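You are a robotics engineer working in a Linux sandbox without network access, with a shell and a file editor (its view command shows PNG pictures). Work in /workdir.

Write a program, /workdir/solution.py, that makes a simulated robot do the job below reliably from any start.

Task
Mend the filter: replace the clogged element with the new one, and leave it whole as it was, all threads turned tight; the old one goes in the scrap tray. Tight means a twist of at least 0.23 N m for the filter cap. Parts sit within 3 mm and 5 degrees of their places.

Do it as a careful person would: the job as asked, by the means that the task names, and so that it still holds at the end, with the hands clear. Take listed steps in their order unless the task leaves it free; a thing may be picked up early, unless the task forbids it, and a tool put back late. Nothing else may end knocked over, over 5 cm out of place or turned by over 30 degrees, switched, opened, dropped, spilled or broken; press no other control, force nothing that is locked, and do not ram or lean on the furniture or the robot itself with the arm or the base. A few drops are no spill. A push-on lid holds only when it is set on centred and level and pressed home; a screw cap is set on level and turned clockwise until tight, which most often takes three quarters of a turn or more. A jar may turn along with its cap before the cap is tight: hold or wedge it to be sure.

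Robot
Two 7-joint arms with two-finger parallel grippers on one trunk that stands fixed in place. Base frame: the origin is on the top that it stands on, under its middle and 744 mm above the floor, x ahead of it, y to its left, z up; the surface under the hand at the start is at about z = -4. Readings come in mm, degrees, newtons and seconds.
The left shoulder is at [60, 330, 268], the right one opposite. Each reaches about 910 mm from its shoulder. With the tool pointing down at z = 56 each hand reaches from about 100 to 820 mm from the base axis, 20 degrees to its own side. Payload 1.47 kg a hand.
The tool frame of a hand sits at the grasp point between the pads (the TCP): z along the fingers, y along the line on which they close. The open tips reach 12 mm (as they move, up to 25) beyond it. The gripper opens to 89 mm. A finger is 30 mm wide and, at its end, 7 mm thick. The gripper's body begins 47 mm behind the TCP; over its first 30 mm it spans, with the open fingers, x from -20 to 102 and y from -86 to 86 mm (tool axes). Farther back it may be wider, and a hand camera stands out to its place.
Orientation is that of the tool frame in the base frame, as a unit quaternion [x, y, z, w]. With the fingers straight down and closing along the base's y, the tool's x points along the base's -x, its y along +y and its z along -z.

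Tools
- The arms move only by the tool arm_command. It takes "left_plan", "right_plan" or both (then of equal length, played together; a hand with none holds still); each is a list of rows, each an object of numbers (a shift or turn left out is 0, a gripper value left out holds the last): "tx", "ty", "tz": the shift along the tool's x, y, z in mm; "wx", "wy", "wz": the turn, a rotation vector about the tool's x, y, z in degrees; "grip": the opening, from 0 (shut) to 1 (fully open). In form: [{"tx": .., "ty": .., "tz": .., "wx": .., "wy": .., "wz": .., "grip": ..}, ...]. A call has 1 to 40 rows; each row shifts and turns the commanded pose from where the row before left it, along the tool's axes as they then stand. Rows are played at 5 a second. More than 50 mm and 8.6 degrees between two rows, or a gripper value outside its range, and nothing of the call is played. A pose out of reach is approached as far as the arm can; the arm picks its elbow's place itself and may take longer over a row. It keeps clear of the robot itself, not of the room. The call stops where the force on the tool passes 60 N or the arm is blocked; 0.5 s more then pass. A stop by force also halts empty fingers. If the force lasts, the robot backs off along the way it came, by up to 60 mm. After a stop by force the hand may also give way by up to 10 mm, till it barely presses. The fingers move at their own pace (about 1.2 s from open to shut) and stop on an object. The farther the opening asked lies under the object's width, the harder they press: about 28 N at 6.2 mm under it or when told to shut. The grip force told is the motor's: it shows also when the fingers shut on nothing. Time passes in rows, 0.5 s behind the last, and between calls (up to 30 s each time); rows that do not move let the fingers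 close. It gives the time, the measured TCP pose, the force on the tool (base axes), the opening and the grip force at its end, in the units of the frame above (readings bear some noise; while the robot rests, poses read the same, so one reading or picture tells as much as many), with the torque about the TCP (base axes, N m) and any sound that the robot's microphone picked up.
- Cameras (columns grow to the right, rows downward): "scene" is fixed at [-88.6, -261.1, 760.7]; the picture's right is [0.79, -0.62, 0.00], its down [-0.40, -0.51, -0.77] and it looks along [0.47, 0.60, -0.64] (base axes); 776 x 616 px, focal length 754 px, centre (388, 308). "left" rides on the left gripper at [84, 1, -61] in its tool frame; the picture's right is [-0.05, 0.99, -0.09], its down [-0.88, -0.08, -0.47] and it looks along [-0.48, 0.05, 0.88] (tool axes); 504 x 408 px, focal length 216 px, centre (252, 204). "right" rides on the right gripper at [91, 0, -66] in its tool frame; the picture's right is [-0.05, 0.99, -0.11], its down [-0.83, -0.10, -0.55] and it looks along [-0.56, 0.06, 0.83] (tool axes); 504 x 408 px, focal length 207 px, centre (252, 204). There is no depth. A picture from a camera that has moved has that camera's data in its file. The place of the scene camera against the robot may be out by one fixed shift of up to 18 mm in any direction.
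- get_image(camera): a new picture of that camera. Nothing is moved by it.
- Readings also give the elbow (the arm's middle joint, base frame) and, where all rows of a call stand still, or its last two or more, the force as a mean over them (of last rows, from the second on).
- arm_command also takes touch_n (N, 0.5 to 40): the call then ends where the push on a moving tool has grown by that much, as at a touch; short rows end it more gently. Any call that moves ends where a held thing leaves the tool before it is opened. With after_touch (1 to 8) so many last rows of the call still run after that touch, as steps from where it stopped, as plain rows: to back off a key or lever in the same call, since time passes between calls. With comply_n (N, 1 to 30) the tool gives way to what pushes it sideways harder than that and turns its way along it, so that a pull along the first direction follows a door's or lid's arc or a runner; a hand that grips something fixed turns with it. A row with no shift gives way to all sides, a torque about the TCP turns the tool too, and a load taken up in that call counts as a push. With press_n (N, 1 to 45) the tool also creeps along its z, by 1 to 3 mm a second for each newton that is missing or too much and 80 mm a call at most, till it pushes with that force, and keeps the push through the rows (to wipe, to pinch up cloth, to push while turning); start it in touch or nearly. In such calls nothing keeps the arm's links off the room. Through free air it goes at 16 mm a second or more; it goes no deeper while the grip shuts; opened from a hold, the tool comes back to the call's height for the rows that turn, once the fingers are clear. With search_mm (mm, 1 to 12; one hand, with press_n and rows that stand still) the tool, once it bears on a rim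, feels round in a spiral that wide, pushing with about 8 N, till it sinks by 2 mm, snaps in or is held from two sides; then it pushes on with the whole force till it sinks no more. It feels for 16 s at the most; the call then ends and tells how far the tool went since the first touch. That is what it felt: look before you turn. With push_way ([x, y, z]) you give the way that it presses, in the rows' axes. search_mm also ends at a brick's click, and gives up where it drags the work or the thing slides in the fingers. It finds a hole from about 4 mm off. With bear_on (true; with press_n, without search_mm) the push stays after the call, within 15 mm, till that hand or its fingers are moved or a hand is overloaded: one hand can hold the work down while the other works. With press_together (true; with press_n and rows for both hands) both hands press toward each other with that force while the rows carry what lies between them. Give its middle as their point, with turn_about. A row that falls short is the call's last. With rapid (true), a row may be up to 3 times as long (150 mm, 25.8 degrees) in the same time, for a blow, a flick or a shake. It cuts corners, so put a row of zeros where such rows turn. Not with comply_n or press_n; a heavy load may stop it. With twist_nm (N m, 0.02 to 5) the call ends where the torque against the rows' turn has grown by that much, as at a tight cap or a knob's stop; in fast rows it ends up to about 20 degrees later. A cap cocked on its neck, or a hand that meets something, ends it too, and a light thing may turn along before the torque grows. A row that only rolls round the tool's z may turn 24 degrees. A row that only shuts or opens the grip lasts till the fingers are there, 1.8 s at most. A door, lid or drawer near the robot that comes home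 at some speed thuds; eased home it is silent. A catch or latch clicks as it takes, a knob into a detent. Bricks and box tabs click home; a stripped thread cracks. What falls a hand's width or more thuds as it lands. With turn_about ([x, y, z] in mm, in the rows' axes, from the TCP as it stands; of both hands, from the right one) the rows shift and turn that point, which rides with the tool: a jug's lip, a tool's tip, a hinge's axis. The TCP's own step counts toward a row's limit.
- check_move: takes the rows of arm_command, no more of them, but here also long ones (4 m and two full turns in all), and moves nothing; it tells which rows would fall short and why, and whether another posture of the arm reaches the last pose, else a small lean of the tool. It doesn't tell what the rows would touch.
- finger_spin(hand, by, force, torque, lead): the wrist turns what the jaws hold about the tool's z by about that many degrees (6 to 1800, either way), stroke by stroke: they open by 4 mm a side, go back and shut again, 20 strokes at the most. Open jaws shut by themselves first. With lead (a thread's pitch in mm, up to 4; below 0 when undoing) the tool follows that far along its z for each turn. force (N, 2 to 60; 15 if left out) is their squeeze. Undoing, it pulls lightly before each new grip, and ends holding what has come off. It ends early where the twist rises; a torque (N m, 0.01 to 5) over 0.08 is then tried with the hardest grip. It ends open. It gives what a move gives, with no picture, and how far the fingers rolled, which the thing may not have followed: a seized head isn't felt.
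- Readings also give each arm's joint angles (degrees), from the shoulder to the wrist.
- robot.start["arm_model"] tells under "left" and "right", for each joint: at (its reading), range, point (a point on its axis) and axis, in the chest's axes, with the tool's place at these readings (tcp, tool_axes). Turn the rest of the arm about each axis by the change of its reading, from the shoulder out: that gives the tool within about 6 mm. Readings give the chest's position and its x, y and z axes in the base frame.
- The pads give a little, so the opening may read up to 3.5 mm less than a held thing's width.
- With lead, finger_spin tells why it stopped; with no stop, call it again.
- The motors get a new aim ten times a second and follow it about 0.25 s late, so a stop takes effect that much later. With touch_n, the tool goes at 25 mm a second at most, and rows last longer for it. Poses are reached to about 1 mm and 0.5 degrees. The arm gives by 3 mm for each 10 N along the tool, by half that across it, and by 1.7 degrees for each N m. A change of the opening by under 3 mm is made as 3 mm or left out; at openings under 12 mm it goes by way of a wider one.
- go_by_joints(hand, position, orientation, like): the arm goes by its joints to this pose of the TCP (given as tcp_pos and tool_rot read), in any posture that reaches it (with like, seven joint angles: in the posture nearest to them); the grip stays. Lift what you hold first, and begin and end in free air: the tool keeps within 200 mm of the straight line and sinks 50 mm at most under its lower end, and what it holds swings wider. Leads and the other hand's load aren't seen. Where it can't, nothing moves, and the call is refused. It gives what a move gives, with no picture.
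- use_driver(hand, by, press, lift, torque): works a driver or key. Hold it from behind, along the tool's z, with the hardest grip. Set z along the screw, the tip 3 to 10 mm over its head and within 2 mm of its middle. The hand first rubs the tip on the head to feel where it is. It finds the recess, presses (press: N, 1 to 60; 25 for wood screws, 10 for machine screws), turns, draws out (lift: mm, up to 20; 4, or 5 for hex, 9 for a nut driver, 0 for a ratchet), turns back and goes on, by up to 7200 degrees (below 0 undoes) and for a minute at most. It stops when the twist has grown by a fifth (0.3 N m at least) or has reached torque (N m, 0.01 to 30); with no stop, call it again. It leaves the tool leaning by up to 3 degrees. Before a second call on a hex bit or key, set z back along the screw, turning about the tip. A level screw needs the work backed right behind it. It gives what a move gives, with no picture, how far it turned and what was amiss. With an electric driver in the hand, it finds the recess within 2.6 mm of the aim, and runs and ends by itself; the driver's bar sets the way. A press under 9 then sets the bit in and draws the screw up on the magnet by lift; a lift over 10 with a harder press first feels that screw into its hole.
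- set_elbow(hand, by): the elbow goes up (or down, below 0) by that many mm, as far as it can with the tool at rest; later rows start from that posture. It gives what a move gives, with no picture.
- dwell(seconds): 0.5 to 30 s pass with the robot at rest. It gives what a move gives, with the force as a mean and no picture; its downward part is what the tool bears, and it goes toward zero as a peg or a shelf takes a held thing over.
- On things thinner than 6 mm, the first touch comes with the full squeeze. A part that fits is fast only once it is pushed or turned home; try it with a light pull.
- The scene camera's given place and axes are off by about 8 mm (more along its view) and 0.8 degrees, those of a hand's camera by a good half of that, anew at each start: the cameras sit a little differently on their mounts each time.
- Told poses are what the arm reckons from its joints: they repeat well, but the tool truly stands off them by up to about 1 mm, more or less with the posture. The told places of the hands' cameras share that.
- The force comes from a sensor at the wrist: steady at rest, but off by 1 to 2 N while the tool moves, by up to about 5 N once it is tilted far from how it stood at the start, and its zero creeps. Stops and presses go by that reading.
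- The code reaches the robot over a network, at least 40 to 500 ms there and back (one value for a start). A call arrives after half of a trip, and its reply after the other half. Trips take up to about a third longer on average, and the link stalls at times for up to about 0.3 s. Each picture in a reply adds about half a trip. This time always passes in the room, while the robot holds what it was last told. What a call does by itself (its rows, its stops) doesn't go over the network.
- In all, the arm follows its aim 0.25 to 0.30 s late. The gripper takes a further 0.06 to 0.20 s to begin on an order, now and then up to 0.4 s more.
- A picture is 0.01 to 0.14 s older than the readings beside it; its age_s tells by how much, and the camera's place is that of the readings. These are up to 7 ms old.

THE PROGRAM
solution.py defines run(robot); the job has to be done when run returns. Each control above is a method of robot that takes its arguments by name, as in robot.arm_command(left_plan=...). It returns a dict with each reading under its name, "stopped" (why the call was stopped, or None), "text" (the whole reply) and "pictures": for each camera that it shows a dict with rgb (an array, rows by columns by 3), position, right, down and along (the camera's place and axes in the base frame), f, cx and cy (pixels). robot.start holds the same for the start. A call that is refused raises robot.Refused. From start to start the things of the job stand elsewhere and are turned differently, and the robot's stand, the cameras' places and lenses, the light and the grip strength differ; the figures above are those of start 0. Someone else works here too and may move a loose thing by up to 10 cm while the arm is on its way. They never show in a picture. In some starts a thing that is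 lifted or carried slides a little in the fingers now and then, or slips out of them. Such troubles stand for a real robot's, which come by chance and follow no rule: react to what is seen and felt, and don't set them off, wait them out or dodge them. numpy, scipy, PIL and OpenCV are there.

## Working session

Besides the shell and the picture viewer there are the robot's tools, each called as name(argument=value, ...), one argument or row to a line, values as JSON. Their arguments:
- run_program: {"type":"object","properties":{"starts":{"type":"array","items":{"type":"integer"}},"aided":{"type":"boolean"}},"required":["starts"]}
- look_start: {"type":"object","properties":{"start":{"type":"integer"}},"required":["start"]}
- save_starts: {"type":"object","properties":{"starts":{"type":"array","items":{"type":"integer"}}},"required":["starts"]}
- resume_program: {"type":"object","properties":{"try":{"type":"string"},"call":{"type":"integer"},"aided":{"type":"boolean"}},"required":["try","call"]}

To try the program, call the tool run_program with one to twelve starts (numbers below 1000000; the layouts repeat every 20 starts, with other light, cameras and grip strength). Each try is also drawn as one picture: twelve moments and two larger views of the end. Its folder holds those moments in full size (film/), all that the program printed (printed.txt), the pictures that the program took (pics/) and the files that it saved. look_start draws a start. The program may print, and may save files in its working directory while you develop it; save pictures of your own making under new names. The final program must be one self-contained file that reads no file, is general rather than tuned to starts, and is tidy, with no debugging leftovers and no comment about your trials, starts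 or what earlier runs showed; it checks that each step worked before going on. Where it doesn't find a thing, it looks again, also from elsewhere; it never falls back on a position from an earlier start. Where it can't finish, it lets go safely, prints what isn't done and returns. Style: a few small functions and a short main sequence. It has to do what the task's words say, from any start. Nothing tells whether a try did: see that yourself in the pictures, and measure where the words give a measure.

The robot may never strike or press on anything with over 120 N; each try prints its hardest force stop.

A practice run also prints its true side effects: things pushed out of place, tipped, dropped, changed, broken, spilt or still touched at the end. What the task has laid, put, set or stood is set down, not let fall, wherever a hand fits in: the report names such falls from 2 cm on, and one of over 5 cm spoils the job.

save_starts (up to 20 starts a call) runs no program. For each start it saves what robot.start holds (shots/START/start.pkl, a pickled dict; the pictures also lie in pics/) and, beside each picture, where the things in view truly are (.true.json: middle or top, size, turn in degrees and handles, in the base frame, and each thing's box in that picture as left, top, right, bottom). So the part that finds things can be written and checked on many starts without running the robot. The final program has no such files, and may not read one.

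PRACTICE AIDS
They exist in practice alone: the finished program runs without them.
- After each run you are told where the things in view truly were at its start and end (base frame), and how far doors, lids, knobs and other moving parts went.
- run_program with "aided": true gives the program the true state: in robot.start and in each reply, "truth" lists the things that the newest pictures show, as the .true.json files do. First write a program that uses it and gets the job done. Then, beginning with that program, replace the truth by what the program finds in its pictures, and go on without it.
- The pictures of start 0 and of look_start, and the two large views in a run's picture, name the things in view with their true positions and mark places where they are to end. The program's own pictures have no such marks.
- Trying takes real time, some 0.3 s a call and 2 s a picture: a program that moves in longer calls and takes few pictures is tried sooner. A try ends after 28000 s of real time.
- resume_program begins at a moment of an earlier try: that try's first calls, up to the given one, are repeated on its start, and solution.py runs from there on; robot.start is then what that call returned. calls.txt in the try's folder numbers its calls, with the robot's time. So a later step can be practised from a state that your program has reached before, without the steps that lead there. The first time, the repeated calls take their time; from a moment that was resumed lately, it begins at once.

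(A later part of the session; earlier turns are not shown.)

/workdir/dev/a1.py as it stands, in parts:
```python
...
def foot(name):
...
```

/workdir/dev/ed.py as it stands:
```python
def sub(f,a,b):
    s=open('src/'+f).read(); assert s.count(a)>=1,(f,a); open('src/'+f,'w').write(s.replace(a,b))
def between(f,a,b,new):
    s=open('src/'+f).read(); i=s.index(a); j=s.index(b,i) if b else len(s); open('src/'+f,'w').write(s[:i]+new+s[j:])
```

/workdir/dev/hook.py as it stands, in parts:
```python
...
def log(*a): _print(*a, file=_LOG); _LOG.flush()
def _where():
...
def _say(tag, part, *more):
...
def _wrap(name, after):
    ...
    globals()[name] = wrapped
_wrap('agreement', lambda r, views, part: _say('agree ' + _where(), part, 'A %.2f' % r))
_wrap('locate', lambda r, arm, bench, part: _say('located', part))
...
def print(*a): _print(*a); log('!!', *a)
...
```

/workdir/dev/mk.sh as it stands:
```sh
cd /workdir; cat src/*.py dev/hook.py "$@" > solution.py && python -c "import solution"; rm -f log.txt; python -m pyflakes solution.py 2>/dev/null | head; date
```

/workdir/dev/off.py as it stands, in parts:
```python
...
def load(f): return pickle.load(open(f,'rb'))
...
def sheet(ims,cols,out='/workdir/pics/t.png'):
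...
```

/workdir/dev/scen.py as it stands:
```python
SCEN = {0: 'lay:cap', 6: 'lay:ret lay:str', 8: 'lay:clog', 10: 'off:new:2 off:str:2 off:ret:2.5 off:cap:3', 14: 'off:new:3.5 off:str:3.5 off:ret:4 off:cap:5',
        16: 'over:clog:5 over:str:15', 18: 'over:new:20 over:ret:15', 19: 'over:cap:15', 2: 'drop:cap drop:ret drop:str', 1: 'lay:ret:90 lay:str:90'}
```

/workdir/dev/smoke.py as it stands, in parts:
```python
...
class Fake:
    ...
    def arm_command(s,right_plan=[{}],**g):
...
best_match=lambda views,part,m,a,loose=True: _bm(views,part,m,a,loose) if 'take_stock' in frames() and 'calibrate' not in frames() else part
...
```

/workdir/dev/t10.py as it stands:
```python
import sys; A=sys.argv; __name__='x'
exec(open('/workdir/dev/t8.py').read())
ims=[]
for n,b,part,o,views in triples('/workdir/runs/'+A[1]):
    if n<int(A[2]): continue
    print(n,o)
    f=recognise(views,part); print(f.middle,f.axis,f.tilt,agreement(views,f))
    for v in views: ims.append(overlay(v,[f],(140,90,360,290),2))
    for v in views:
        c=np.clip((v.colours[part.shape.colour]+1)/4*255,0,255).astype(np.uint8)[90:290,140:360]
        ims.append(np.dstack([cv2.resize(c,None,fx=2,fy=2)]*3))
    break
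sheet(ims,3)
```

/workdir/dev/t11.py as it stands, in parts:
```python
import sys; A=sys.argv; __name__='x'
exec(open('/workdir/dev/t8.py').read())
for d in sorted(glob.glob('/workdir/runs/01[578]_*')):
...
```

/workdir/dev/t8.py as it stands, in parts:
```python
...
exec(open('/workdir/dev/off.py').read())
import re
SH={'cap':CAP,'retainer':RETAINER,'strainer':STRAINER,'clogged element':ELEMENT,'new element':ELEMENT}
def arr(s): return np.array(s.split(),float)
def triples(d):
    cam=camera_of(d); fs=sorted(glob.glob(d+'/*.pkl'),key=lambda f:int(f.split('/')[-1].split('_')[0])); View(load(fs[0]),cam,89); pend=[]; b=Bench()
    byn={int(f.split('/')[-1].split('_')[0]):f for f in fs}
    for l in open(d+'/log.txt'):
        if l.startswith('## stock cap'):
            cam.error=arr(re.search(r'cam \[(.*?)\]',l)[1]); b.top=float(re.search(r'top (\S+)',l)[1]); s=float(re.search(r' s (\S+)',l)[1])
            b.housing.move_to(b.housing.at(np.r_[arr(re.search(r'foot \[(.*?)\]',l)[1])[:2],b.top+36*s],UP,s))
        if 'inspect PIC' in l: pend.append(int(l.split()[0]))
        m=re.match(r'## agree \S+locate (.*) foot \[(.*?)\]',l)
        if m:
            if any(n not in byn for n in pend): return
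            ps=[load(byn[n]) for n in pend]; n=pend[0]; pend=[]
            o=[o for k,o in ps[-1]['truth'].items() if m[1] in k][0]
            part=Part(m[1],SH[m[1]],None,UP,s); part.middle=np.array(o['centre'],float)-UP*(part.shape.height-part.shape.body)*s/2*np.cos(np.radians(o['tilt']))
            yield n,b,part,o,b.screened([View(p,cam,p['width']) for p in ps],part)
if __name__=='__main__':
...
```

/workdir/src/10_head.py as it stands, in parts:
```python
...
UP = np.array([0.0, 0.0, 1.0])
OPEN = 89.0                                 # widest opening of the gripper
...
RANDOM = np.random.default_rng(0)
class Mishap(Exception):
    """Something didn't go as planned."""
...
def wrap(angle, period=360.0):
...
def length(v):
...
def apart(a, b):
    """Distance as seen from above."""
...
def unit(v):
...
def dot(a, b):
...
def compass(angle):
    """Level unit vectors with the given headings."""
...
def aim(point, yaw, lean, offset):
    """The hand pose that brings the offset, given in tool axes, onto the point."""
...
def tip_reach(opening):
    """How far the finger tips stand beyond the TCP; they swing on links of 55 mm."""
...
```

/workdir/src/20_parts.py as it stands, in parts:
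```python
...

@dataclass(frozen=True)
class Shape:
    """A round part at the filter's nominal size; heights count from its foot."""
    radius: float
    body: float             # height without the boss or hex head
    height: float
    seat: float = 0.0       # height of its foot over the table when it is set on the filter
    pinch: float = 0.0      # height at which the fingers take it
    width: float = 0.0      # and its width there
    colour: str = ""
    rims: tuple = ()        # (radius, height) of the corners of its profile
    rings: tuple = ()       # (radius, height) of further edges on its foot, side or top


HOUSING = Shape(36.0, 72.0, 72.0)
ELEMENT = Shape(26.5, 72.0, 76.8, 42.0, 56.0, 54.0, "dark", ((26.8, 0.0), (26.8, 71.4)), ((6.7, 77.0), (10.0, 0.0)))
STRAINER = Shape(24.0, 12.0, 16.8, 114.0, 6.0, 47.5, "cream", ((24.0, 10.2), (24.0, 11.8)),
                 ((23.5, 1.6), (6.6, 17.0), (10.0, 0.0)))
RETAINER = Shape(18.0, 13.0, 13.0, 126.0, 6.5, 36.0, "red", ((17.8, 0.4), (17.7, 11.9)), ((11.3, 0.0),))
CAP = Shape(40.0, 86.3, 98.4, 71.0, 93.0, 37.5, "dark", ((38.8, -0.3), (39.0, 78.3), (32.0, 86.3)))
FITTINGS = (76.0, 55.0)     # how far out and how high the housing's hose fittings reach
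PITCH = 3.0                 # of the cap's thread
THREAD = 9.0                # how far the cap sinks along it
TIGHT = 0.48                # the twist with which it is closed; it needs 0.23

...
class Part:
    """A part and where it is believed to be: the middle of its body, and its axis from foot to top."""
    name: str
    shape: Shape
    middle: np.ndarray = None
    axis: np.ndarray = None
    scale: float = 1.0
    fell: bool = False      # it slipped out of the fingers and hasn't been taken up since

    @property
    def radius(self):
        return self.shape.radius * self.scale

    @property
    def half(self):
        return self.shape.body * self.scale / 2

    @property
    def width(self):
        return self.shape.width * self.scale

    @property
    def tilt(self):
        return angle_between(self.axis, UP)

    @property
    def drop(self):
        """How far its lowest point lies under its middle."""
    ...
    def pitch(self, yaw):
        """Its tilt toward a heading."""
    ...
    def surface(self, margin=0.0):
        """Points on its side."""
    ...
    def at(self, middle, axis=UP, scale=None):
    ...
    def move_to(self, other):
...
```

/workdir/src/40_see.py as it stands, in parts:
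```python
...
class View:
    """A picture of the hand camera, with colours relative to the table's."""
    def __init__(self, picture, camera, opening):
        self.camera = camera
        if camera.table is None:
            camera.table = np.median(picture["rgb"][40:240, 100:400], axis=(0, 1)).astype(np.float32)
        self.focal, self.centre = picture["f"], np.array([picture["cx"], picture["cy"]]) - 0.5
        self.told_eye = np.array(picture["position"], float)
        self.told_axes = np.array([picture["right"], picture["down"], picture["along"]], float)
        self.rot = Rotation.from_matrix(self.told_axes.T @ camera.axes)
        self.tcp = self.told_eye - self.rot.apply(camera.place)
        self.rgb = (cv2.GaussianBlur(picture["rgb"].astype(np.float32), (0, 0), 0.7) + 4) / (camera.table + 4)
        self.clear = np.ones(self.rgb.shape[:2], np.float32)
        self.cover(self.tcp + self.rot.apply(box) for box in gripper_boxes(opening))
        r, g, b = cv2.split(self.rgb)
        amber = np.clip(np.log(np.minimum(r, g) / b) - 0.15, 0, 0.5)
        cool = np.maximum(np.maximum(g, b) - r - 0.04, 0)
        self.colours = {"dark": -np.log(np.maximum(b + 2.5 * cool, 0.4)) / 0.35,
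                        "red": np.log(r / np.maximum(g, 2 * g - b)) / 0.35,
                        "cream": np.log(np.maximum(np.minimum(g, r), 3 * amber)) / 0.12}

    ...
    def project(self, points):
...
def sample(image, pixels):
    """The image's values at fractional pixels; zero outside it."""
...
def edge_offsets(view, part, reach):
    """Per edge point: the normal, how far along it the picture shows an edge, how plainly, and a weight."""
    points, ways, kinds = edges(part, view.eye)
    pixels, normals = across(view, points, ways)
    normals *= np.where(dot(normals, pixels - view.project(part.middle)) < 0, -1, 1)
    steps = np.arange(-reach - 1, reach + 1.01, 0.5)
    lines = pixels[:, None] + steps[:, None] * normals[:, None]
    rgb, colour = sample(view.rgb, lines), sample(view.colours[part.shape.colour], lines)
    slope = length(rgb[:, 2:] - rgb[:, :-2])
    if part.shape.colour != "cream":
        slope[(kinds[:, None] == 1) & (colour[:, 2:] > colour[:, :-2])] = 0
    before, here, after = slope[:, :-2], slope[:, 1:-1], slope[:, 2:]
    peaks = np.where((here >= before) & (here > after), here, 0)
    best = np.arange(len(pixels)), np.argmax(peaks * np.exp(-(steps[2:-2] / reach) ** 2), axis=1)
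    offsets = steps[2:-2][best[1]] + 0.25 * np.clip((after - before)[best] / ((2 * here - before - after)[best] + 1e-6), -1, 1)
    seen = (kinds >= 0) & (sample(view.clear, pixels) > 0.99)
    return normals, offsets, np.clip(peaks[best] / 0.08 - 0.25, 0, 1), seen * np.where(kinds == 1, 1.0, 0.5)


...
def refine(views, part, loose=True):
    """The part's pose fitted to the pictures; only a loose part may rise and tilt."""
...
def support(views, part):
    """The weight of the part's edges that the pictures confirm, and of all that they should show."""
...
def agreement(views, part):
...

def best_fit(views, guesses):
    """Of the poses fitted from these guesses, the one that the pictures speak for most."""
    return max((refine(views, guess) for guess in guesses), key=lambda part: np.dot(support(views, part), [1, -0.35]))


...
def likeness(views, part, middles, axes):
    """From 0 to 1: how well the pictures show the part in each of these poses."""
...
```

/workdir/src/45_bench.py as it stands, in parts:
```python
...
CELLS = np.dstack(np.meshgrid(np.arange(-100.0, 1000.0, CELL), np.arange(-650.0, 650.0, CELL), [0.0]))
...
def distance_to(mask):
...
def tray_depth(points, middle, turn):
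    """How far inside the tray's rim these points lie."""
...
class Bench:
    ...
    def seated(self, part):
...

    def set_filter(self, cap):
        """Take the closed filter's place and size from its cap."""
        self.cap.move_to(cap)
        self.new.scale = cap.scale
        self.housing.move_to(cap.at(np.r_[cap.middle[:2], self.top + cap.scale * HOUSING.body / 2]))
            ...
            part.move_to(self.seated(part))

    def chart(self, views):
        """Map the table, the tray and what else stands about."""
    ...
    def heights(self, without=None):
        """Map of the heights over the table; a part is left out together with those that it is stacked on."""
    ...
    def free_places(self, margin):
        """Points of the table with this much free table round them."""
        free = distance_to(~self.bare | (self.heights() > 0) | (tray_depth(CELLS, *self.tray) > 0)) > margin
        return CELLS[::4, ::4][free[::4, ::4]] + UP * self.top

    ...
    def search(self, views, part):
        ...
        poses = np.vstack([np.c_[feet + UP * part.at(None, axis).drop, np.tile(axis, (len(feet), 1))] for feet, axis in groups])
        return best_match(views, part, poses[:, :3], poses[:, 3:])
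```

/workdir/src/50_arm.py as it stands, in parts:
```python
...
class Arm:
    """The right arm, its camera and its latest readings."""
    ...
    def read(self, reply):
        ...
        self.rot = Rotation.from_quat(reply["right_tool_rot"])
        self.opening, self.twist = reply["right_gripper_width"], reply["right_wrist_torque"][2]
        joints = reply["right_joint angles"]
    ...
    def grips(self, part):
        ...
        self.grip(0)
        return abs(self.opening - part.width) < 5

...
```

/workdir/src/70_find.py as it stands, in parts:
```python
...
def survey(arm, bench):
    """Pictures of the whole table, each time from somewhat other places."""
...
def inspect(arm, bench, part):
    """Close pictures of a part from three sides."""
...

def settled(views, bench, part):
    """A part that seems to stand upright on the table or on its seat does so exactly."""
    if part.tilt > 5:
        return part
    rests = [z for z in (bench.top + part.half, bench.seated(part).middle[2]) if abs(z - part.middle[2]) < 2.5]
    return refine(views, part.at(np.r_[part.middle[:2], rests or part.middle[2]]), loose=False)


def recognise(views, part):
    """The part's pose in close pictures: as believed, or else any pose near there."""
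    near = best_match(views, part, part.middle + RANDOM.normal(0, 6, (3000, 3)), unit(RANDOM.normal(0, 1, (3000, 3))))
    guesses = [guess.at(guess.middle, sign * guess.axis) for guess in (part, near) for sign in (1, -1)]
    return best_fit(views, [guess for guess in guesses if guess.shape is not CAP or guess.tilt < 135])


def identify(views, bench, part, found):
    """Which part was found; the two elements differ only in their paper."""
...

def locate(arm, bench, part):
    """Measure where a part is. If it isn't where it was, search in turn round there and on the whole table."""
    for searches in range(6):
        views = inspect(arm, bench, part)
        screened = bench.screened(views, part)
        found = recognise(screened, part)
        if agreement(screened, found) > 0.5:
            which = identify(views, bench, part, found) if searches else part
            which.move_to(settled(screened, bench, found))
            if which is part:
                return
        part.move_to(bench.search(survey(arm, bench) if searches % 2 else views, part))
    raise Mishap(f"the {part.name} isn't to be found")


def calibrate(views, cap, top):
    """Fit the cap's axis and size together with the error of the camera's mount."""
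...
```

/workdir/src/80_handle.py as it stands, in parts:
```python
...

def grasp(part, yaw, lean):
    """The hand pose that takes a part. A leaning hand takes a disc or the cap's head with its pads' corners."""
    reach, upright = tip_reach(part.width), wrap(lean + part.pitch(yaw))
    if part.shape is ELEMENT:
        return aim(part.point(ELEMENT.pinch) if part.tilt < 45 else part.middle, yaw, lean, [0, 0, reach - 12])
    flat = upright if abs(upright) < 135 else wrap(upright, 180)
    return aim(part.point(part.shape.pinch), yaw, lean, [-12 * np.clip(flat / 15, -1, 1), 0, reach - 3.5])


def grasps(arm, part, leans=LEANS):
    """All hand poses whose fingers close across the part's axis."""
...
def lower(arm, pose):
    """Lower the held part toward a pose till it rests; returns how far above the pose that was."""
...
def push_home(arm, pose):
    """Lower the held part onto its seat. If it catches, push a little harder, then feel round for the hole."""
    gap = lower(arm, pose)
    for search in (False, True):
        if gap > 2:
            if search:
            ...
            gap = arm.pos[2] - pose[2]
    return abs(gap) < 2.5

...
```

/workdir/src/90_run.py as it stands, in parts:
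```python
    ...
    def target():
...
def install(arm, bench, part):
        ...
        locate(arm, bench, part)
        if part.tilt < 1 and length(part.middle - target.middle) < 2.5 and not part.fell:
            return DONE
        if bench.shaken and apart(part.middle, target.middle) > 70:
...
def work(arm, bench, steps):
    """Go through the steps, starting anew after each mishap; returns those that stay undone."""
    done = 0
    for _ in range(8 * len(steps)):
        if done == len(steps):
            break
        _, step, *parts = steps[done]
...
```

```bash
cd /workdir && python - <<'EOF'
exec(open('dev/ed.py').read())
# parts
between('20_parts.py','@dataclass(frozen=True)','FITTINGS =','''@dataclass(frozen=True)
class Shape:
    """A round part at the filter's nominal size; heights count from its foot."""
    radius: float
    body: float             # height without the boss or hex head
    height: float
    seat: float = 0.0       # height of its foot over the table when it is set on the filter
    pinch: tuple = ()       # height at which the fingers take it, and its width there
    colour: str = ""
    rims: tuple = ()        # (radius, height) of the corners of its profile
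    rings: tuple = ()       # (radius, height) of further edges on its foot, side or top
    slack: float = 3.0      # how far its seat and its width may be off


HOUSING = Shape(36.0, 72.0, 72.0)
ELEMENT = Shape(26.5, 72.0, 76.8, seat=42.6, pinch=(56.0, 53.0), colour="dark",
                rims=((26.8, 0.0), (26.8, 71.4)), rings=((6.7, 77.0), (10.0, 0.0)))
STRAINER = Shape(24.0, 12.0, 16.8, seat=114.6, pinch=(6.0, 47.0), colour="cream",
                 rims=((24.0, 10.2), (24.0, 11.8)), rings=((23.5, 1.6), (6.6, 17.0), (10.0, 0.0)))
RETAINER = Shape(18.0, 13.0, 13.0, seat=126.6, pinch=(6.5, 35.5), colour="red",
                 rims=((17.8, 0.4), (17.7, 11.9)), rings=((11.3, 0.0),))
CAP = Shape(40.0, 86.3, 98.4, seat=72.0, pinch=(93.0, 38.5), colour="dark",
            rims=((38.8, -0.3), (39.0, 78.3), (32.0, 86.3)), slack=5.0)
''')
sub('20_parts.py','THREAD = 9.0 ','THREAD = 10.0')
sub('20_parts.py','''    @property
    def width(self):
        return self.shape.width * self.scale
''','''    @property
    def pinch(self):
        """Where the fingers take it: a fallen element by its middle, a cap that lies head down by its skirt."""
        if self.shape is ELEMENT and self.tilt > 45:
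            return ELEMENT.body / 2, 2 * ELEMENT.radius
        return (20.0, 78.0) if self.shape is CAP and self.tilt > 110 else self.shape.pinch

    @property
    def width(self):
        return self.pinch[1] * self.scale
''')
sub('40_see.py','cool = np.maximum(np.maximum(g, b) - r - 0.04, 0)','cool = np.clip(np.maximum(g, b) / r - 1.12, 0, 0.3)')
sub('45_bench.py','''        """Points of the table with this much free table round them."""
        free = distance_to(~self.bare | (self.heights() > 0) | (tray_depth(CELLS, *self.tray) > 0)) > margin
''','''        """Points of the table ahead of the shoulders with this much free table round them."""
        taken = ~self.bare | (self.heights() > 0) | (tray_depth(CELLS, *self.tray) > 0)
        free = (distance_to(taken) > margin) & (CELLS[..., 0] > 130)
''')
sub('50_arm.py','return abs(self.opening - part.width) < 5','return abs(self.opening - part.width) < part.shape.slack')
sub('50_arm.py','''self.opening, self.twist = reply["right_gripper_width"], reply["right_wrist_torque"][2]''','''self.time, self.opening, self.twist = reply["t"], reply["right_gripper_width"], reply["right_wrist_torque"][2]''')
between('70_find.py','def settled','def identify','''def settled(views, bench, part):
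    """A part that seems to stand upright on the table or on its seat does so exactly."""
    rests = [z for z in (bench.top + part.half, bench.seated(part).middle[2]) if abs(z - part.middle[2]) < 2.5]
    upright = refine(views, part.at(np.r_[part.middle[:2], rests or part.middle[2]]), loose=False)
    return upright if part.tilt < 5 or part.tilt < 10 and merit(views, upright) > 0.85 * merit(views, part) else part


def recognise(views, part):
    """The part's pose in close pictures: as believed, or else any pose near there."""
    near = best_match(views, part, part.middle + RANDOM.normal(0, 6, (3000, 3)), unit(RANDOM.normal(0, 1, (3000, 3))))
    guesses = [guess.at(guess.middle, sign * guess.axis) for guess in (part, near) for sign in (1, -1)]
    return best_fit(views, [guess for guess in guesses if guess.shape is not CAP or guess.tilt < 155])


''')
sub('40_see.py','''def best_fit(views, guesses):
    """Of the poses fitted from these guesses, the one that the pictures speak for most."""
    return max((refine(views, guess) for guess in guesses), key=lambda part: np.dot(support(views, part), [1, -0.35]))
''','''def merit(views, part):
    confirmed, expected = support(views, part)
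    return confirmed - 0.35 * expected


def best_fit(views, guesses):
    """Of the poses fitted from these guesses, the one that the pictures speak for most."""
    return max((refine(views, guess) for guess in guesses), key=lambda part: merit(views, part))
''')
between('80_handle.py','def grasp(','def grasps','''def grasp(part, yaw, lean):
    """The hand pose that takes a part. A leaning hand takes a disc or the cap's head with its pads' corners."""
    point, reach, upright = part.point(part.pinch[0]), tip_reach(part.width), wrap(lean + part.pitch(yaw))
    if 10 < part.pinch[0] < part.shape.body:
        return aim(point, yaw, lean, [0, 0, reach - 12])
    flat = upright if abs(upright) < 135 else wrap(upright, 180)
    return aim(point, yaw, lean, [-12 * np.clip(flat / 15, -1, 1), 0, reach - 3.5])


''')
sub('80_handle.py','''    gap = lower(arm, pose)
    for search in (False, True):
        if gap > 2:''','''    gap, slack = lower(arm, pose), arm.hold.part.shape.slack
    for search in (False, True):
        if gap > slack - 1:''')
sub('80_handle.py','return abs(gap) < 2.5','return abs(gap) < slack')
sub('90_run.py','''        if part.tilt < 1 and length(part.middle - target.middle) < 2.5 and not part.fell:
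''','''        if part.tilt < 1 and all(abs(part.middle - target.middle) < [2, 2, part.shape.slack]) and not part.fell:
''')
sub('90_run.py','''    done = 0
    for _ in range(8 * len(steps)):
        if done == len(steps):
''','''    done, deadline = 0, arm.time + 400 * len(steps)
    for _ in range(10 * len(steps)):
        if done == len(steps) or arm.time > deadline:
''')
EOF
cat > dev/slip.py <<'EOF'

# random slips while a part is lifted or carried
_S = {'rng': None, 'at': None, 'n': 0}
_take = Arm.take
def _take2(self, part):
    _take(self, part)
    if _S['rng'] is None: _S['rng'] = np.random.default_rng(int(abs(self.camera.place[0]) * 1e4) + SEED)
    r = _S['rng']
    _S['at'] = r.uniform(*WHEN) if self.hold.exact and _S['n'] < MAXN and r.random() < PSLIP else None
Arm.take = _take2
_play = Arm.play
def _play2(self, rows, **guard):
    if self.hold and _S['at'] is not None and 'approach' in _where() and len(rows) <= 40:
        k = int(_S['at'] / 0.2)
        if k < len(rows):
            _S['at'] = None; _S['n'] += 1
            rows = [dict(r) for r in rows[:max(k, 0) + 3]]; rows[max(k, 0)]['grip'] = min((self.opening + 14) / OPEN, 1)
            self.read(self.robot.arm_command(right_plan=rows))
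            log('!! INJECT slip', self.hold.part.name, self.pos)
            raise Mishap('injected slip of the ' + self.hold.part.name)
        _S['at'] -= 0.2 * len(rows) + 0.3
    return _play(self, rows, **guard)
Arm.play = _play2
_regain = regain
def regain(arm, bench):
    _S['m'] = _S.get('m', 0) + 1
    if _S['m'] - _S['n'] > 9 or arm.time > 2600: raise RuntimeError('dev abort')
    _regain(arm, bench)
_locate = locate
def locate(*a):
    try: return _locate(*a)
    except Mishap as e:
        if 'to be found' in str(e): _S['m'] = _S.get('m', 0) + 4
        raise
EOF
echo "SEED, WHEN, MAXN, PSLIP = 0, (2.0, 6.0), 4, 0.6" > dev/scen.py
python dev/t10.py 018_start19 223; python dev/t10.py 018_start2 110;  python dev/smoke.py 1 | tail -3; bash dev/mk.sh dev/scen.py dev/slip.py
```

```text
223 {'name': 'clogged element', 'centre': [189.0, -165.0, 28.0], 'size': [55.0, 55.0, 78.0], 'yaw': 6.0, 'tilt': 90, 'foot_top_z': [-7.0, 64.0]}
[ 188.48 -162.97   28.4 ] [ 0.11 -0.99  0.01] 89.70008315887307 0.48895904519674704
113 {'name': 'filter cap', 'centre': [230.0, -63.0, 45.0], 'size': [82.0, 82.0, 104.0], 'yaw': -90.0, 'tilt': 141, 'foot_top_z': [-30.0, 121.0]}
[232.35 -59.64  50.76] [-0.38 -0.51 -0.78] 140.846250993944 0.7911137539150326
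Trying again: the new element isn't to be found
The filter is mended.
653 calls
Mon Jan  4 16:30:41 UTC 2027
```

```bash
cd /workdir && python dev/t10.py 018_start19 223
```

```text
223 {'name': 'clogged element', 'centre': [189.0, -165.0, 28.0], 'size': [55.0, 55.0, 78.0], 'yaw': 6.0, 'tilt': 90, 'foot_top_z': [-7.0, 64.0]}
[ 188.48 -162.97   28.4 ] [ 0.11 -0.99  0.01] 89.70008315887307 0.48895904519674704
```

View /workdir/pics/t.png

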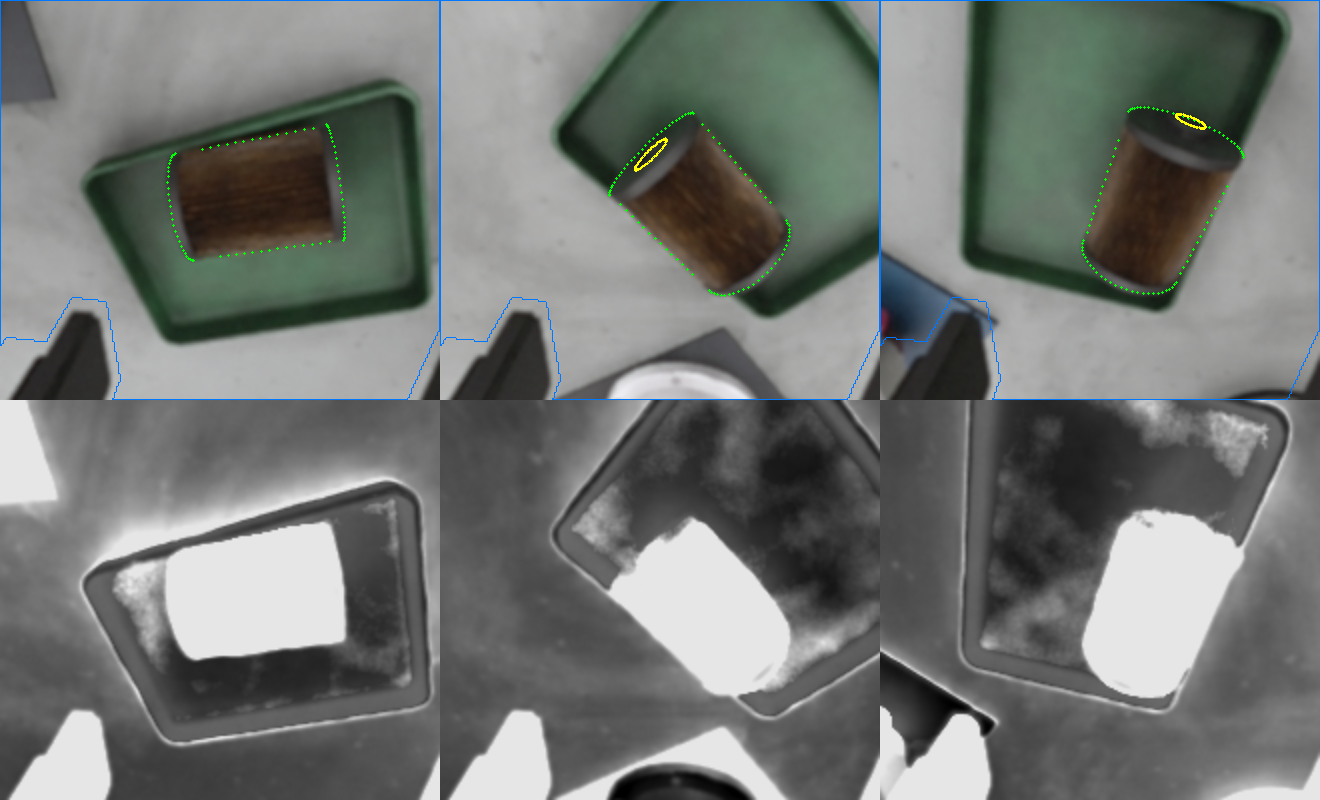

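```bash
cd /workdir && python - <<'EOF'
s=open('dev/t8.py').read()
s=s.replace("            yield n,b,part,o,","            o=dict(o,foot=arr(m[2]),A=float(re.search(r' A (\\S+)',l)[1]),seen_tilt=float(re.search(r'tilt (\\S+)',l)[1]))\n            if USE_LOG and (o['A']<.6 or apart(o['foot'],part.middle)>60): part.middle=o['foot']+UP*part.half*np.cos(np.radians(o['seen_tilt']))\n            yield n,b,part,o,").replace("import re\n","import re\nUSE_LOG=False\n")
open('dev/t8.py','w').write(s)
EOF
cat > dev/t13.py <<'EOF'
import sys; A=sys.argv; __name__='x'
exec(open('/workdir/dev/t8.py').read()); USE_LOG=True
for d in sorted(glob.glob('/workdir/runs/'+A[1]+'*')):
    good={}; k=0
    for n,b,part,o,views in triples(d):
        if n>520: break
        f=recognise(views,part) if o['A']<.6 or o['seen_tilt']>8 else refine(views,part)
        a=agreement(views,f); l=likeness(views,f,f.middle[None],f.axis[None])[0]
        ok=length(f.middle-o['centre'])<12 or o['A']>.65
        if ok: good.setdefault(part.name[:3],[]).append((round(a,2),round(l,2)))
        else: print('   WRONG',n,part.name,f.middle,'%.2f %.2f'%(a,l))
    print(d[-11:],{k:(np.min(v,0).tolist()) for k,v in good.items()})
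EOF
timeout 550 python dev/t13.py 018_ > /tmp/a.txt & timeout 550 python dev/t13.py 017_ > /tmp/b.txt; wait; cat /tmp/a.txt /tmp/b.txt | sed -E 's/([0-9]\.[0-9]{2})[0-9]+/\1/g'
```

```text
   WRONG 107 cap [ 77.62 170.92   6.78] 0.28 0.64
   WRONG 324 new element [297.38 336.4    2.77] 0.04 -0.02
/018_start0 {'cap': [0.47, 0.73], 'ret': [0.95, 1.0], 'str': [0.83, 0.87], 'clo': [0.77, 0.85], 'new': [0.87, 0.88]}
   WRONG 148 retainer [ 99.34 128.83   2.01] 0.05 -0.01
   WRONG 417 retainer [-71.67 171.74   4.18] 0.07 0.00
/018_start1 {'cap': [0.87, 0.95], 'ret': [0.95, 1.0], 'str': [0.91, 0.74], 'clo': [0.81, 0.89], 'new': [0.9, 0.87]}
018_start10 {'cap': [0.76, 0.83], 'ret': [0.93, 0.99], 'str': [0.89, 0.86], 'clo': [0.8, 0.61], 'new': [0.85, 0.64]}
   WRONG 288 strainer [ 486.49 -106.34   -1.11] 0.06 0.08
018_start14 {'cap': [0.8, 0.87], 'ret': [0.96, 1.0], 'str': [0.89, 0.86], 'clo': [0.77, 0.83], 'new': [0.9, 0.88]}
   WRONG 379 strainer [250.25  89.12  91.36] 0.51 0.18
018_start16 {'cap': [0.76, 0.91], 'ret': [0.92, 0.95], 'str': [0.77, 0.99], 'clo': [0.78, 0.88], 'new': [0.73, 0.86]}
   WRONG 258 new element [307.9    8.4   39.17] 0.39 0.57
   WRONG 365 retainer [299.02   5.81 113.36] 0.41 -0.00
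018_start18 {'cap': [0.84, 0.91], 'ret': [0.84, 1.0], 'str': [0.86, 0.87], 'clo': [0.81, 0.89], 'new': [0.85, 0.81]}
   WRONG 214 clogged element [266.63 -86.06  31.82] 0.12 0.04
   WRONG 254 clogged element [318.08  33.16  42.98] 0.35 0.79
   WRONG 285 clogged element [321.03  37.39  42.3 ] 0.42 0.86
   WRONG 317 clogged element [320.73  37.39  42.52] 0.44 0.86
   WRONG 348 clogged element [324.93  18.77  30.29] 0.28 0.16
   WRONG 379 clogged element [325.46  32.46  44.52] 0.39 0.65
   WRONG 411 clogged element [318.22  32.65  42.06] 0.35 0.83
   WRONG 442 clogged element [320.58  33.54  42.36] 0.38 0.70
   WRONG 473 clogged element [320.68  33.61  42.41] 0.40 0.68
018_start19 {'cap': [0.74, 0.88], 'ret': [0.97, 1.0], 'str': [0.83, 0.17], 'clo': [0.22, 0.52]}
   WRONG 102 cap [370.78  25.6   24.82] 0.19 0.14
/018_start2 {'cap': [0.79, 0.86]}
/018_start6 {'cap': [0.85, 0.83], 'ret': [0.93, 1.0], 'str': [0.84, 0.83], 'clo': [0.77, 0.80], 'new': [0.88, 0.86]}
   WRONG 383 cap [476.22  27.25  34.75] 0.23 0.62
/018_start8 {'cap': [0.77, 0.86], 'ret': [0.95, 1.0], 'str': [0.84, 0.81], 'clo': [0.75, 0.87], 'new': [0.88, 0.91]}
   WRONG 359 retainer [ 67.49 151.44   5.54] 0.15 -0.00
/017_start1 {'cap': [0.86, 0.91], 'ret': [0.97, 1.0], 'str': [0.9, 0.68], 'clo': [0.81, 0.89], 'new': [0.89, 0.89]}
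017_start11 {'cap': [0.83, 0.85], 'ret': [0.95, 0.98], 'str': [0.91, 0.73], 'clo': [0.81, 0.79], 'new': [0.9, 0.87]}
   WRONG 263 new element [151.68 179.49  31.47] 0.15 0.20
017_start13 {'cap': [0.85, 0.86], 'ret': [0.92, 1.0], 'str': [0.89, 0.68], 'clo': [0.79, 0.74], 'new': [0.9, 0.81]}
017_start15 {'cap': [0.89, 0.92], 'ret': [0.96, 1.0], 'str': [0.9, 0.86], 'clo': [0.84, 0.92], 'new': [0.91, 0.93]}
017_start17 {'cap': [0.89, 0.89], 'ret': [0.97, 1.0], 'str': [0.9, 0.80], 'clo': [0.83, 0.92], 'new': [0.9, 0.89]}
   WRONG 395 cap [411.27  46.27  45.23] 0.26 0.50
/017_start3 {'cap': [0.71, 0.81], 'ret': [0.95, 0.97], 'str': [0.85, 0.83], 'clo': [0.76, 0.81], 'new': [0.82, 0.77]}
/017_start4 {'cap': [0.88, 0.94], 'ret': [0.96, 1.0], 'str': [0.89, 0.82], 'clo': [0.84, 0.79], 'new': [0.87, 0.80]}
/017_start5 {'cap': [0.8, 0.92], 'ret': [0.95, 1.0], 'str': [0.9, 0.62], 'clo': [0.82, 0.87], 'new': [0.88, 0.72]}
/017_start7 {'cap': [0.86, 0.86], 'ret': [0.94, 1.0], 'str': [0.9, 0.93], 'clo': [0.82, 0.82], 'new': [0.85, 0.82]}
   WRONG 307 strainer [290.08 -89.89  -9.22] 0.06 -0.21
/017_start9 {'cap': [0.86, 0.85], 'ret': [0.95, 1.0], 'str': [0.9, 0.83], 'clo': [0.8, 0.82], 'new': [0.89, 0.87]}
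```

```bash
cd /workdir && python - <<'EOF'
exec(open('dev/ed.py').read())
sub('40_see.py','''    return normals, offsets, np.clip(peaks[best] / 0.08 - 0.25, 0, 1), seen''','''    plainness = peaks[best] / (0.02 + 0.065 * rgb.mean(axis=(1, 2)))
    return normals, offsets, np.clip(plainness - 0.25, 0, 1), seen''')
EOF
sed -i "s/^        else: print('   WRONG'/        if ok and a<.65: print('   LOW',n,part.name,f.middle,f.axis,'%.2f %.2f'%(a,l))\n        if not ok: print('   WRONG'/" dev/t13.py
timeout 550 python dev/t13.py '018_start1[689]' > /tmp/a.txt & timeout 550 python dev/t13.py '018_start[028]' > /tmp/b.txt; wait; cat /tmp/a.txt /tmp/b.txt | sed -E 's/([0-9]\.[0-9]{2})[0-9]+/\1/g'
```

```text
   WRONG 379 strainer [289.84  89.65  95.7 ] 0.46 -0.30
018_start16 {'cap': [0.76, 0.91], 'ret': [0.92, 0.95], 'str': [0.77, 0.99], 'clo': [0.78, 0.88], 'new': [0.74, 0.86]}
   WRONG 258 new element [310.45   7.32  43.49] 0.41 0.62
   WRONG 365 retainer [299.01   6.33 113.55] 0.42 -0.01
018_start18 {'cap': [0.88, 0.91], 'ret': [0.84, 1.0], 'str': [0.85, 0.87], 'clo': [0.83, 0.89], 'new': [0.87, 0.81]}
   WRONG 214 clogged element [ 261.52 -107.54   27.59] 0.17 -0.10
   LOW 223 clogged element [ 186.12 -163.28   23.05] [-0.18  0.98  0.04] 0.55 0.77
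   LOW 243 clogged element [ 186.91 -161.95   24.32] [ 0.15 -0.98  0.12] 0.57 0.80
   WRONG 254 clogged element [318.15  33.08  43.  ] 0.42 0.79
   LOW 274 clogged element [ 188.07 -163.19   25.77] [ 0.09 -0.93 -0.34] 0.42 0.76
   WRONG 285 clogged element [320.81  37.09  42.16] 0.50 0.86
   WRONG 306 clogged element [ 182.32 -167.21   16.15] 0.32 0.58
   WRONG 317 clogged element [320.61  37.55  42.32] 0.50 0.87
   LOW 337 clogged element [ 184.55 -166.34   19.9 ] [ 0.44 -0.57  0.69] 0.32 0.61
   WRONG 348 clogged element [329.06   6.75  29.55] 0.24 0.07
   LOW 368 clogged element [ 184.32 -168.02   18.81] [ 0.41 -0.58  0.7 ] 0.35 0.52
   WRONG 379 clogged element [320.19  34.88  38.38] 0.41 0.67
   WRONG 400 clogged element [ 182.56 -170.46   15.01] 0.30 0.53
   WRONG 411 clogged element [318.18  32.69  42.03] 0.40 0.83
   LOW 431 clogged element [ 187.61 -163.23   27.13] [-0.02  0.97 -0.23] 0.41 0.79
   WRONG 442 clogged element [320.52  33.47  42.32] 0.43 0.75
   LOW 462 clogged element [ 186.27 -165.11   25.33] [ 0.34 -0.76  0.55] 0.36 0.63
   WRONG 473 clogged element [320.43  33.33  42.49] 0.45 0.66
018_start19 {'cap': [0.8, 0.88], 'ret': [0.97, 1.0], 'str': [0.82, 0.17], 'clo': [0.32, 0.51]}
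   WRONG 107 cap [ 77.4  170.96   7.1 ] 0.34 0.64
   LOW 118 cap [ 65.15 171.27  28.19] [-0.73  0.16  0.66] 0.44 0.83
   WRONG 324 new element [297.69 337.2    1.57] 0.04 -0.02
/018_start0 {'cap': [0.44, 0.82], 'ret': [0.95, 1.0], 'str': [0.83, 0.87], 'clo': [0.82, 0.85], 'new': [0.88, 0.88]}
   WRONG 102 cap [355.61  40.4   11.4 ] 0.13 0.13
/018_start2 {'cap': [0.81, 0.86]}
   WRONG 383 cap [479.47  24.7   29.53] 0.41 0.70
/018_start8 {'cap': [0.8, 0.86], 'ret': [0.95, 1.0], 'str': [0.84, 0.81], 'clo': [0.82, 0.87], 'new': [0.88, 0.91]}
```

```bash
cd /workdir && cat > dev/mkset.py <<'EOF'
# cache hard cases and a sample of easy ones
import sys; A=sys.argv; __name__='x'
exec(open('/workdir/dev/t8.py').read()); USE_LOG=True
def inner(views,part):
    P=part.middle+0.75*(part.surface()-part.middle); out=[]
    for v in views:
        px=v.project(P); ok=sample(v.clear,px)>.99; c=v.colours[part.shape.colour] if part.shape.colour!='dark' else v.rgb[...,2].copy()
        out.append(sample(c,px)[ok])
    return np.percentile(np.hstack(out),[10,50,90]) if len(np.hstack(out)) else np.zeros(3)
for d in sorted(glob.glob('/workdir/runs/'+A[1]+'*')):
    G={}
    for n,b,part,o,views in triples(d):
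        if n>520: break
        if o['A']>.65 and o['seen_tilt']<8: G.setdefault(part.name[:3],[]).append(inner(views,part))
        elif apart(part.middle,b.housing.middle)<30: 
            f=recognise(views,part); print('   ghost',n,part.name,inner(views,f))
    print(d[-11:],*[(k,(np.min(v,0) if k in('str','ret') else np.max(v,0)).round(2).astype(float).round(2).tolist()) for k,v in G.items()])
EOF
timeout 550 python dev/mkset.py '018_' > /tmp/a.txt & timeout 550 python dev/mkset.py '017_' > /tmp/b.txt; wait; cat /tmp/a.txt /tmp/b.txt | tr -d "(),'"
```

```text
/018_start0 cap [0.22 0.38 0.47] ret [2.17 2.33 2.46] str [2.07 2.89 3.25] clo [0.2 0.35 0.44] new [0.21 0.33 0.37]
/018_start1 cap [0.2 0.28 0.42] ret [1.22 1.29 1.37] str [3.69 4.25 4.57] clo [0.17 0.34 0.43] new [0.16 0.32 0.42]
018_start10 cap [0.23 0.36 0.56] ret [2.32 3.24 3.49] str [1.94 2.78 3.42] clo [0.28 0.47 0.68] new [0.27 0.46 0.64]
018_start14 cap [0.18 0.33 0.47] ret [3.37 3.52 3.81] str [3.41 3.99 4.39] clo [0.17 0.43 0.52] new [0.18 0.34 0.47]
   ghost 379 strainer [-8.48 -6.94 -5.5 ]
018_start16 cap [0.25 0.36 0.52] ret [1.02 1.14 1.28] str [2.74 3.33 3.89] clo [0.11 0.41 0.49] new [0.28 0.43 0.51]
   ghost 258 new element [0.12 0.25 0.59]
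   ghost 365 retainer [-0.02 -0.01  0.  ]
018_start18 cap [0.2 0.29 0.4] ret [2.75 3.02 3.51] str [2.66 3.14 3.45] clo [0.19 0.35 0.41] new [0.18 0.33 0.43]
   ghost 254 clogged element [0.32 0.54 0.9 ]
   ghost 285 clogged element [0.29 0.42 0.64]
   ghost 317 clogged element [0.29 0.45 0.6 ]
   ghost 411 clogged element [0.34 0.58 0.95]
   ghost 442 clogged element [0.33 0.56 0.87]
   ghost 473 clogged element [0.32 0.53 0.89]
018_start19 cap [0.19 0.27 0.4] ret [1.73 1.87 2.14] str [-0.04 0.32 0.5] clo [0.12 0.33 0.4]
/018_start2 cap [0.17 0.28 0.34]
/018_start6 cap [0.2 0.37 0.46] ret [2.46 2.79 3.01] str [2.54 3.11 4.18] clo [0.17 0.37 0.43] new [0.18 0.37 0.41]
/018_start8 cap [0.2 0.32 0.46] ret [2.5 2.79 3.21] str [1.98 2.42 3.2] clo [0.13 0.32 0.41] new [0.16 0.33 0.4]
/017_start1 cap [0.18 0.28 0.38] ret [1.2 1.28 1.34] str [3.05 4.14 4.61] clo [0.16 0.33 0.44] new [0.14 0.31 0.39]
017_start11 cap [0.15 0.24 0.38] ret [1.23 1.43 1.56] str [1.58 2.1 2.47] clo [0.18 0.3 0.51] new [0.2 0.33 0.52]
017_start13 cap [0.19 0.31 0.42] ret [1.87 1.99 2.09] str [0.73 1.41 1.77] clo [0.19 0.35 0.46] new [0.16 0.33 0.44]
017_start15 cap [0.22 0.37 0.52] ret [2.33 2.53 2.73] str [3.94 4.42 4.79] clo [0.15 0.41 0.51] new [0.16 0.34 0.4]
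017_start17 cap [0.24 0.34 0.45] ret [2.58 2.88 3.12] str [1.62 2.22 2.86] clo [0.22 0.34 0.47] new [0.21 0.34 0.45]
/017_start3 cap [0.32 0.38 0.47] ret [2.0 2.25 2.46] str [1.09 1.87 2.05] clo [0.24 0.39 0.46] new [0.31 0.41 0.5]
/017_start4 cap [0.21 0.35 0.46] ret [2.26 2.64 2.76] str [2.74 3.31 3.54] clo [0.2 0.45 0.51] new [0.2 0.42 0.49]
/017_start5 cap [0.19 0.33 0.4] ret [1.88 2.0 2.13] str [0.87 1.38 1.7] clo [0.12 0.36 0.43] new [0.14 0.35 0.44]
/017_start7 cap [0.21 0.35 0.43] ret [3.11 3.21 3.51] str [2.51 2.79 3.48] clo [0.29 0.44 0.5] new [0.22 0.4 0.44]
/017_start9 cap [0.28 0.43 0.55] ret [2.64 2.77 2.88] str [3.15 3.55 3.88] clo [0.22 0.42 0.5] new [0.23 0.38 0.43]
```

```bash
cd /workdir && python - <<'EOF'
exec(open('dev/ed.py').read())
between('70_find.py','def recognise','def identify','''def recognise(views, part):
    """The part's pose in close pictures: as believed, or else any pose near there."""
    def both_ways(guess):
        return [guess.at(guess.middle, axis) for axis in (guess.axis, -guess.axis) if part.shape is not CAP or axis[2] > -0.9]

    found = best_fit(views, both_ways(part))
    for axis in (UP, *compass(np.arange(0, 180, 30)), *unit(UP + compass(np.arange(0, 360, 60)))):
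        if agreement(views, found) < 0.72:
            near = best_match(views, part, part.middle + RANDOM.normal(0, 7, (1000, 3)), axis)
            found = best_fit(views, [found, *both_ways(near), *both_ways(near.at(near.middle, axis))])
    return found


''')
between('70_find.py','def locate','def calibrate','''def locate(arm, bench, part):
    """Measure where a part is. If it isn't where it was, search in turn round there and on the whole table."""
    for searches in range(6):
        views = inspect(arm, bench, part)
        screened = bench.screened(views, part)
        found = recognise(screened, part)
        if agreement(screened, found) > 0.58 - 0.04 * searches and not bench.buried(part, found.middle):
            which = identify(views, bench, part, found) if searches else part
            which.move_to(settled(screened, bench, found))
            if which is part:
                return
        part.move_to(bench.search(survey(arm, bench) if searches % 2 else views, part))
    raise Mishap(f"the {part.name} isn't to be found")


''')
sub('45_bench.py','''    def set_filter(self, cap):''','''    def buried(self, part, middles):
        """True where the part can't be, since it would lie within the filter, below its own place."""
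        lowest = self.seated(part).middle[2] - part.shape.slack - THREAD * (part.shape is CAP)
        return (apart(middles, self.housing.middle) < self.housing.radius + 5) & (middles[..., 2] < lowest)

    def set_filter(self, cap):''')
sub('45_bench.py','''        return best_match(views, part, poses[:, :3], poses[:, 3:])''','''        poses = poses[~self.buried(part, poses[:, :3])]
        return best_match(views, part, poses[:, :3], poses[:, 3:])''')
s=open('dev/hook.py').read()
s=s.replace("_wrap('agreement', lambda r, views, part: _say(","_wrap('agreement', lambda r, views, part: 'recognise' in _where() or _say(")
open('dev/hook.py','w').write(s)
EOF
sed -i "s/print('   WRONG',n,/print('   WRONG',b.buried(f,f.middle),n,/" dev/t13.py
time (timeout 550 python dev/t13.py '018_start1[689]' > /tmp/a.txt & timeout 550 python dev/t13.py '018_start[028]' > /tmp/b.txt; wait); cat /tmp/a.txt /tmp/b.txt | sed -E 's/([0-9]\.[0-9]{2})[0-9]+/\1/g'
```

```text
   WRONG False 379 strainer [251.46  83.09 103.35] 0.51 0.12
018_start16 {'cap': [0.76, 0.91], 'ret': [0.92, 0.95], 'str': [0.77, 0.99], 'clo': [0.78, 0.88], 'new': [0.74, 0.86]}
   WRONG True 258 new element [308.77   8.08  38.16] 0.54 0.49
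   WRONG False 365 retainer [312.89   8.14 122.31] 0.46 0.13
018_start18 {'cap': [0.88, 0.91], 'ret': [0.84, 1.0], 'str': [0.85, 0.87], 'clo': [0.83, 0.89], 'new': [0.87, 0.81]}
   WRONG False 214 clogged element [ 260.22 -107.33   27.03] 0.16 -0.10
   WRONG True 254 clogged element [320.44  33.29  42.83] 0.43 0.66
   WRONG True 285 clogged element [320.81  37.27  42.26] 0.50 0.86
   WRONG True 317 clogged element [320.73  37.45  42.41] 0.50 0.86
   WRONG True 348 clogged element [323.34  38.    34.74] 0.53 0.57
   WRONG True 379 clogged element [318.66  34.78  43.31] 0.48 0.54
   LOW 400 clogged element [ 186.93 -162.43   23.59] [ 0.14 -0.99  0.04] 0.61 0.80
   WRONG True 411 clogged element [320.41  33.19  42.42] 0.45 0.66
   WRONG True 442 clogged element [320.05  36.2   39.21] 0.44 0.51
   WRONG True 473 clogged element [320.63  33.53  42.45] 0.46 0.68
018_start19 {'cap': [0.8, 0.88], 'ret': [0.97, 1.0], 'str': [0.82, 0.17], 'clo': [0.61, 0.80]}
   WRONG False 324 new element [298.55 325.91 -20.98] 0.07 0.00
/018_start0 {'cap': [0.71, 0.85], 'ret': [0.95, 1.0], 'str': [0.83, 0.87], 'clo': [0.82, 0.85], 'new': [0.88, 0.88]}
   WRONG False 102 cap [372.58  22.4   21.78] 0.17 0.14
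/018_start2 {'cap': [0.81, 0.86]}
/018_start8 {'cap': [0.8, 0.64], 'ret': [0.95, 1.0], 'str': [0.84, 0.81], 'clo': [0.82, 0.87], 'new': [0.88, 0.91]}
real	1m27.792s
user	1m46.040s
sys	0m0.241s
```

```bash
cd /workdir && cat > dev/t14.py <<'EOF'
import sys; A=sys.argv; __name__='x'
exec(open('/workdir/dev/t8.py').read())
d='/workdir/runs/018_start19'
fs=sorted(glob.glob(d+'/*survey.pkl'),key=lambda f:int(f.split('/')[-1].split('_')[0]))
T=[t for t,_ in zip(triples(d),range(12))]; b=T[0][1]; cam=T[0][4][0].camera
V=[View(load(f),cam,89) for f in fs[:20]]
b.chart(V[:4])
for p,m in((b.cap,[441,170,40]),(b.retainer,[200,131,3]),(b.strainer,[300,200,3]),(b.new,[326,162,33])): p.move_to(p.at(np.array(m,float),UP,1.006))
for k in range(4,20,4):
    f=b.search(V[k:k+4],b.strainer); t=np.array([[261,250,3.]]); print(f.middle,f.tilt,likeness(V[k:k+4],f,f.middle[None],f.axis[None]),likeness(V[k:k+4],f,t,UP[None]))
v=V[4]; u=v.project(t)[0].astype(int); print(u, v.rgb[u[1]-5,u[0]-5], v.rgb[u[1]-25,u[0]-25])
c=np.clip((v.colours['cream']+1)/3*255,0,255).astype(np.uint8)
sheet([load(fs[4])['rgb'],np.dstack([c]*3)],2)
EOF
python dev/t14.py
```

```text
[262.3  249.06   6.23] 13.513855237110954 [0.99] [0.86]
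[261.35 250.03   5.66] 10.278641626806024 [1.] [0.93]
[261.16 248.3    6.86] 6.383302418869029 [1.] [0.91]
[260.46 249.56   9.26] 11.997544061041353 [1.] [0.94]
[313 142] [1.17 1.14 1.1 ] [0.85 0.85 0.84]
```

View /workdir/pics/t.png

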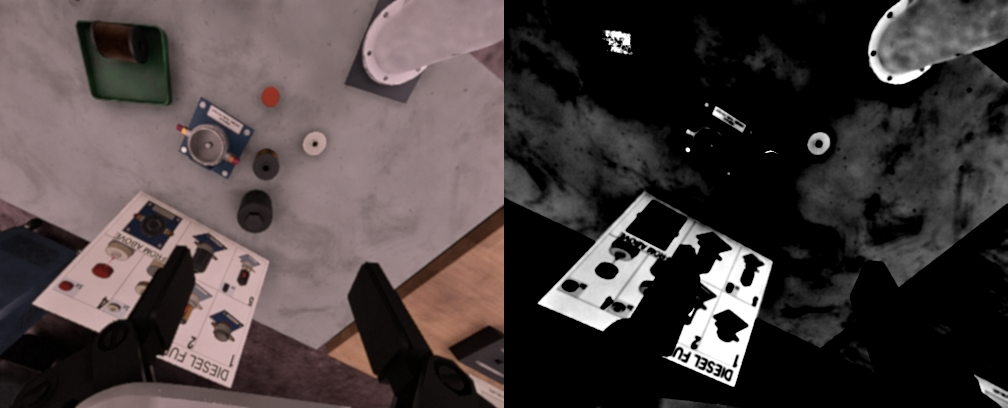

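```bash
cd /workdir && sed -i 's/0.58 - 0.04 \* searches/0.58 - 0.03 * searches/' src/70_find.py && timeout 500 python dev/smoke.py 2 | tail -2; bash dev/mk.sh dev/scen.py dev/slip.py
```

```text
The filter is mended.
488 calls
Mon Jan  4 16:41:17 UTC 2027
```

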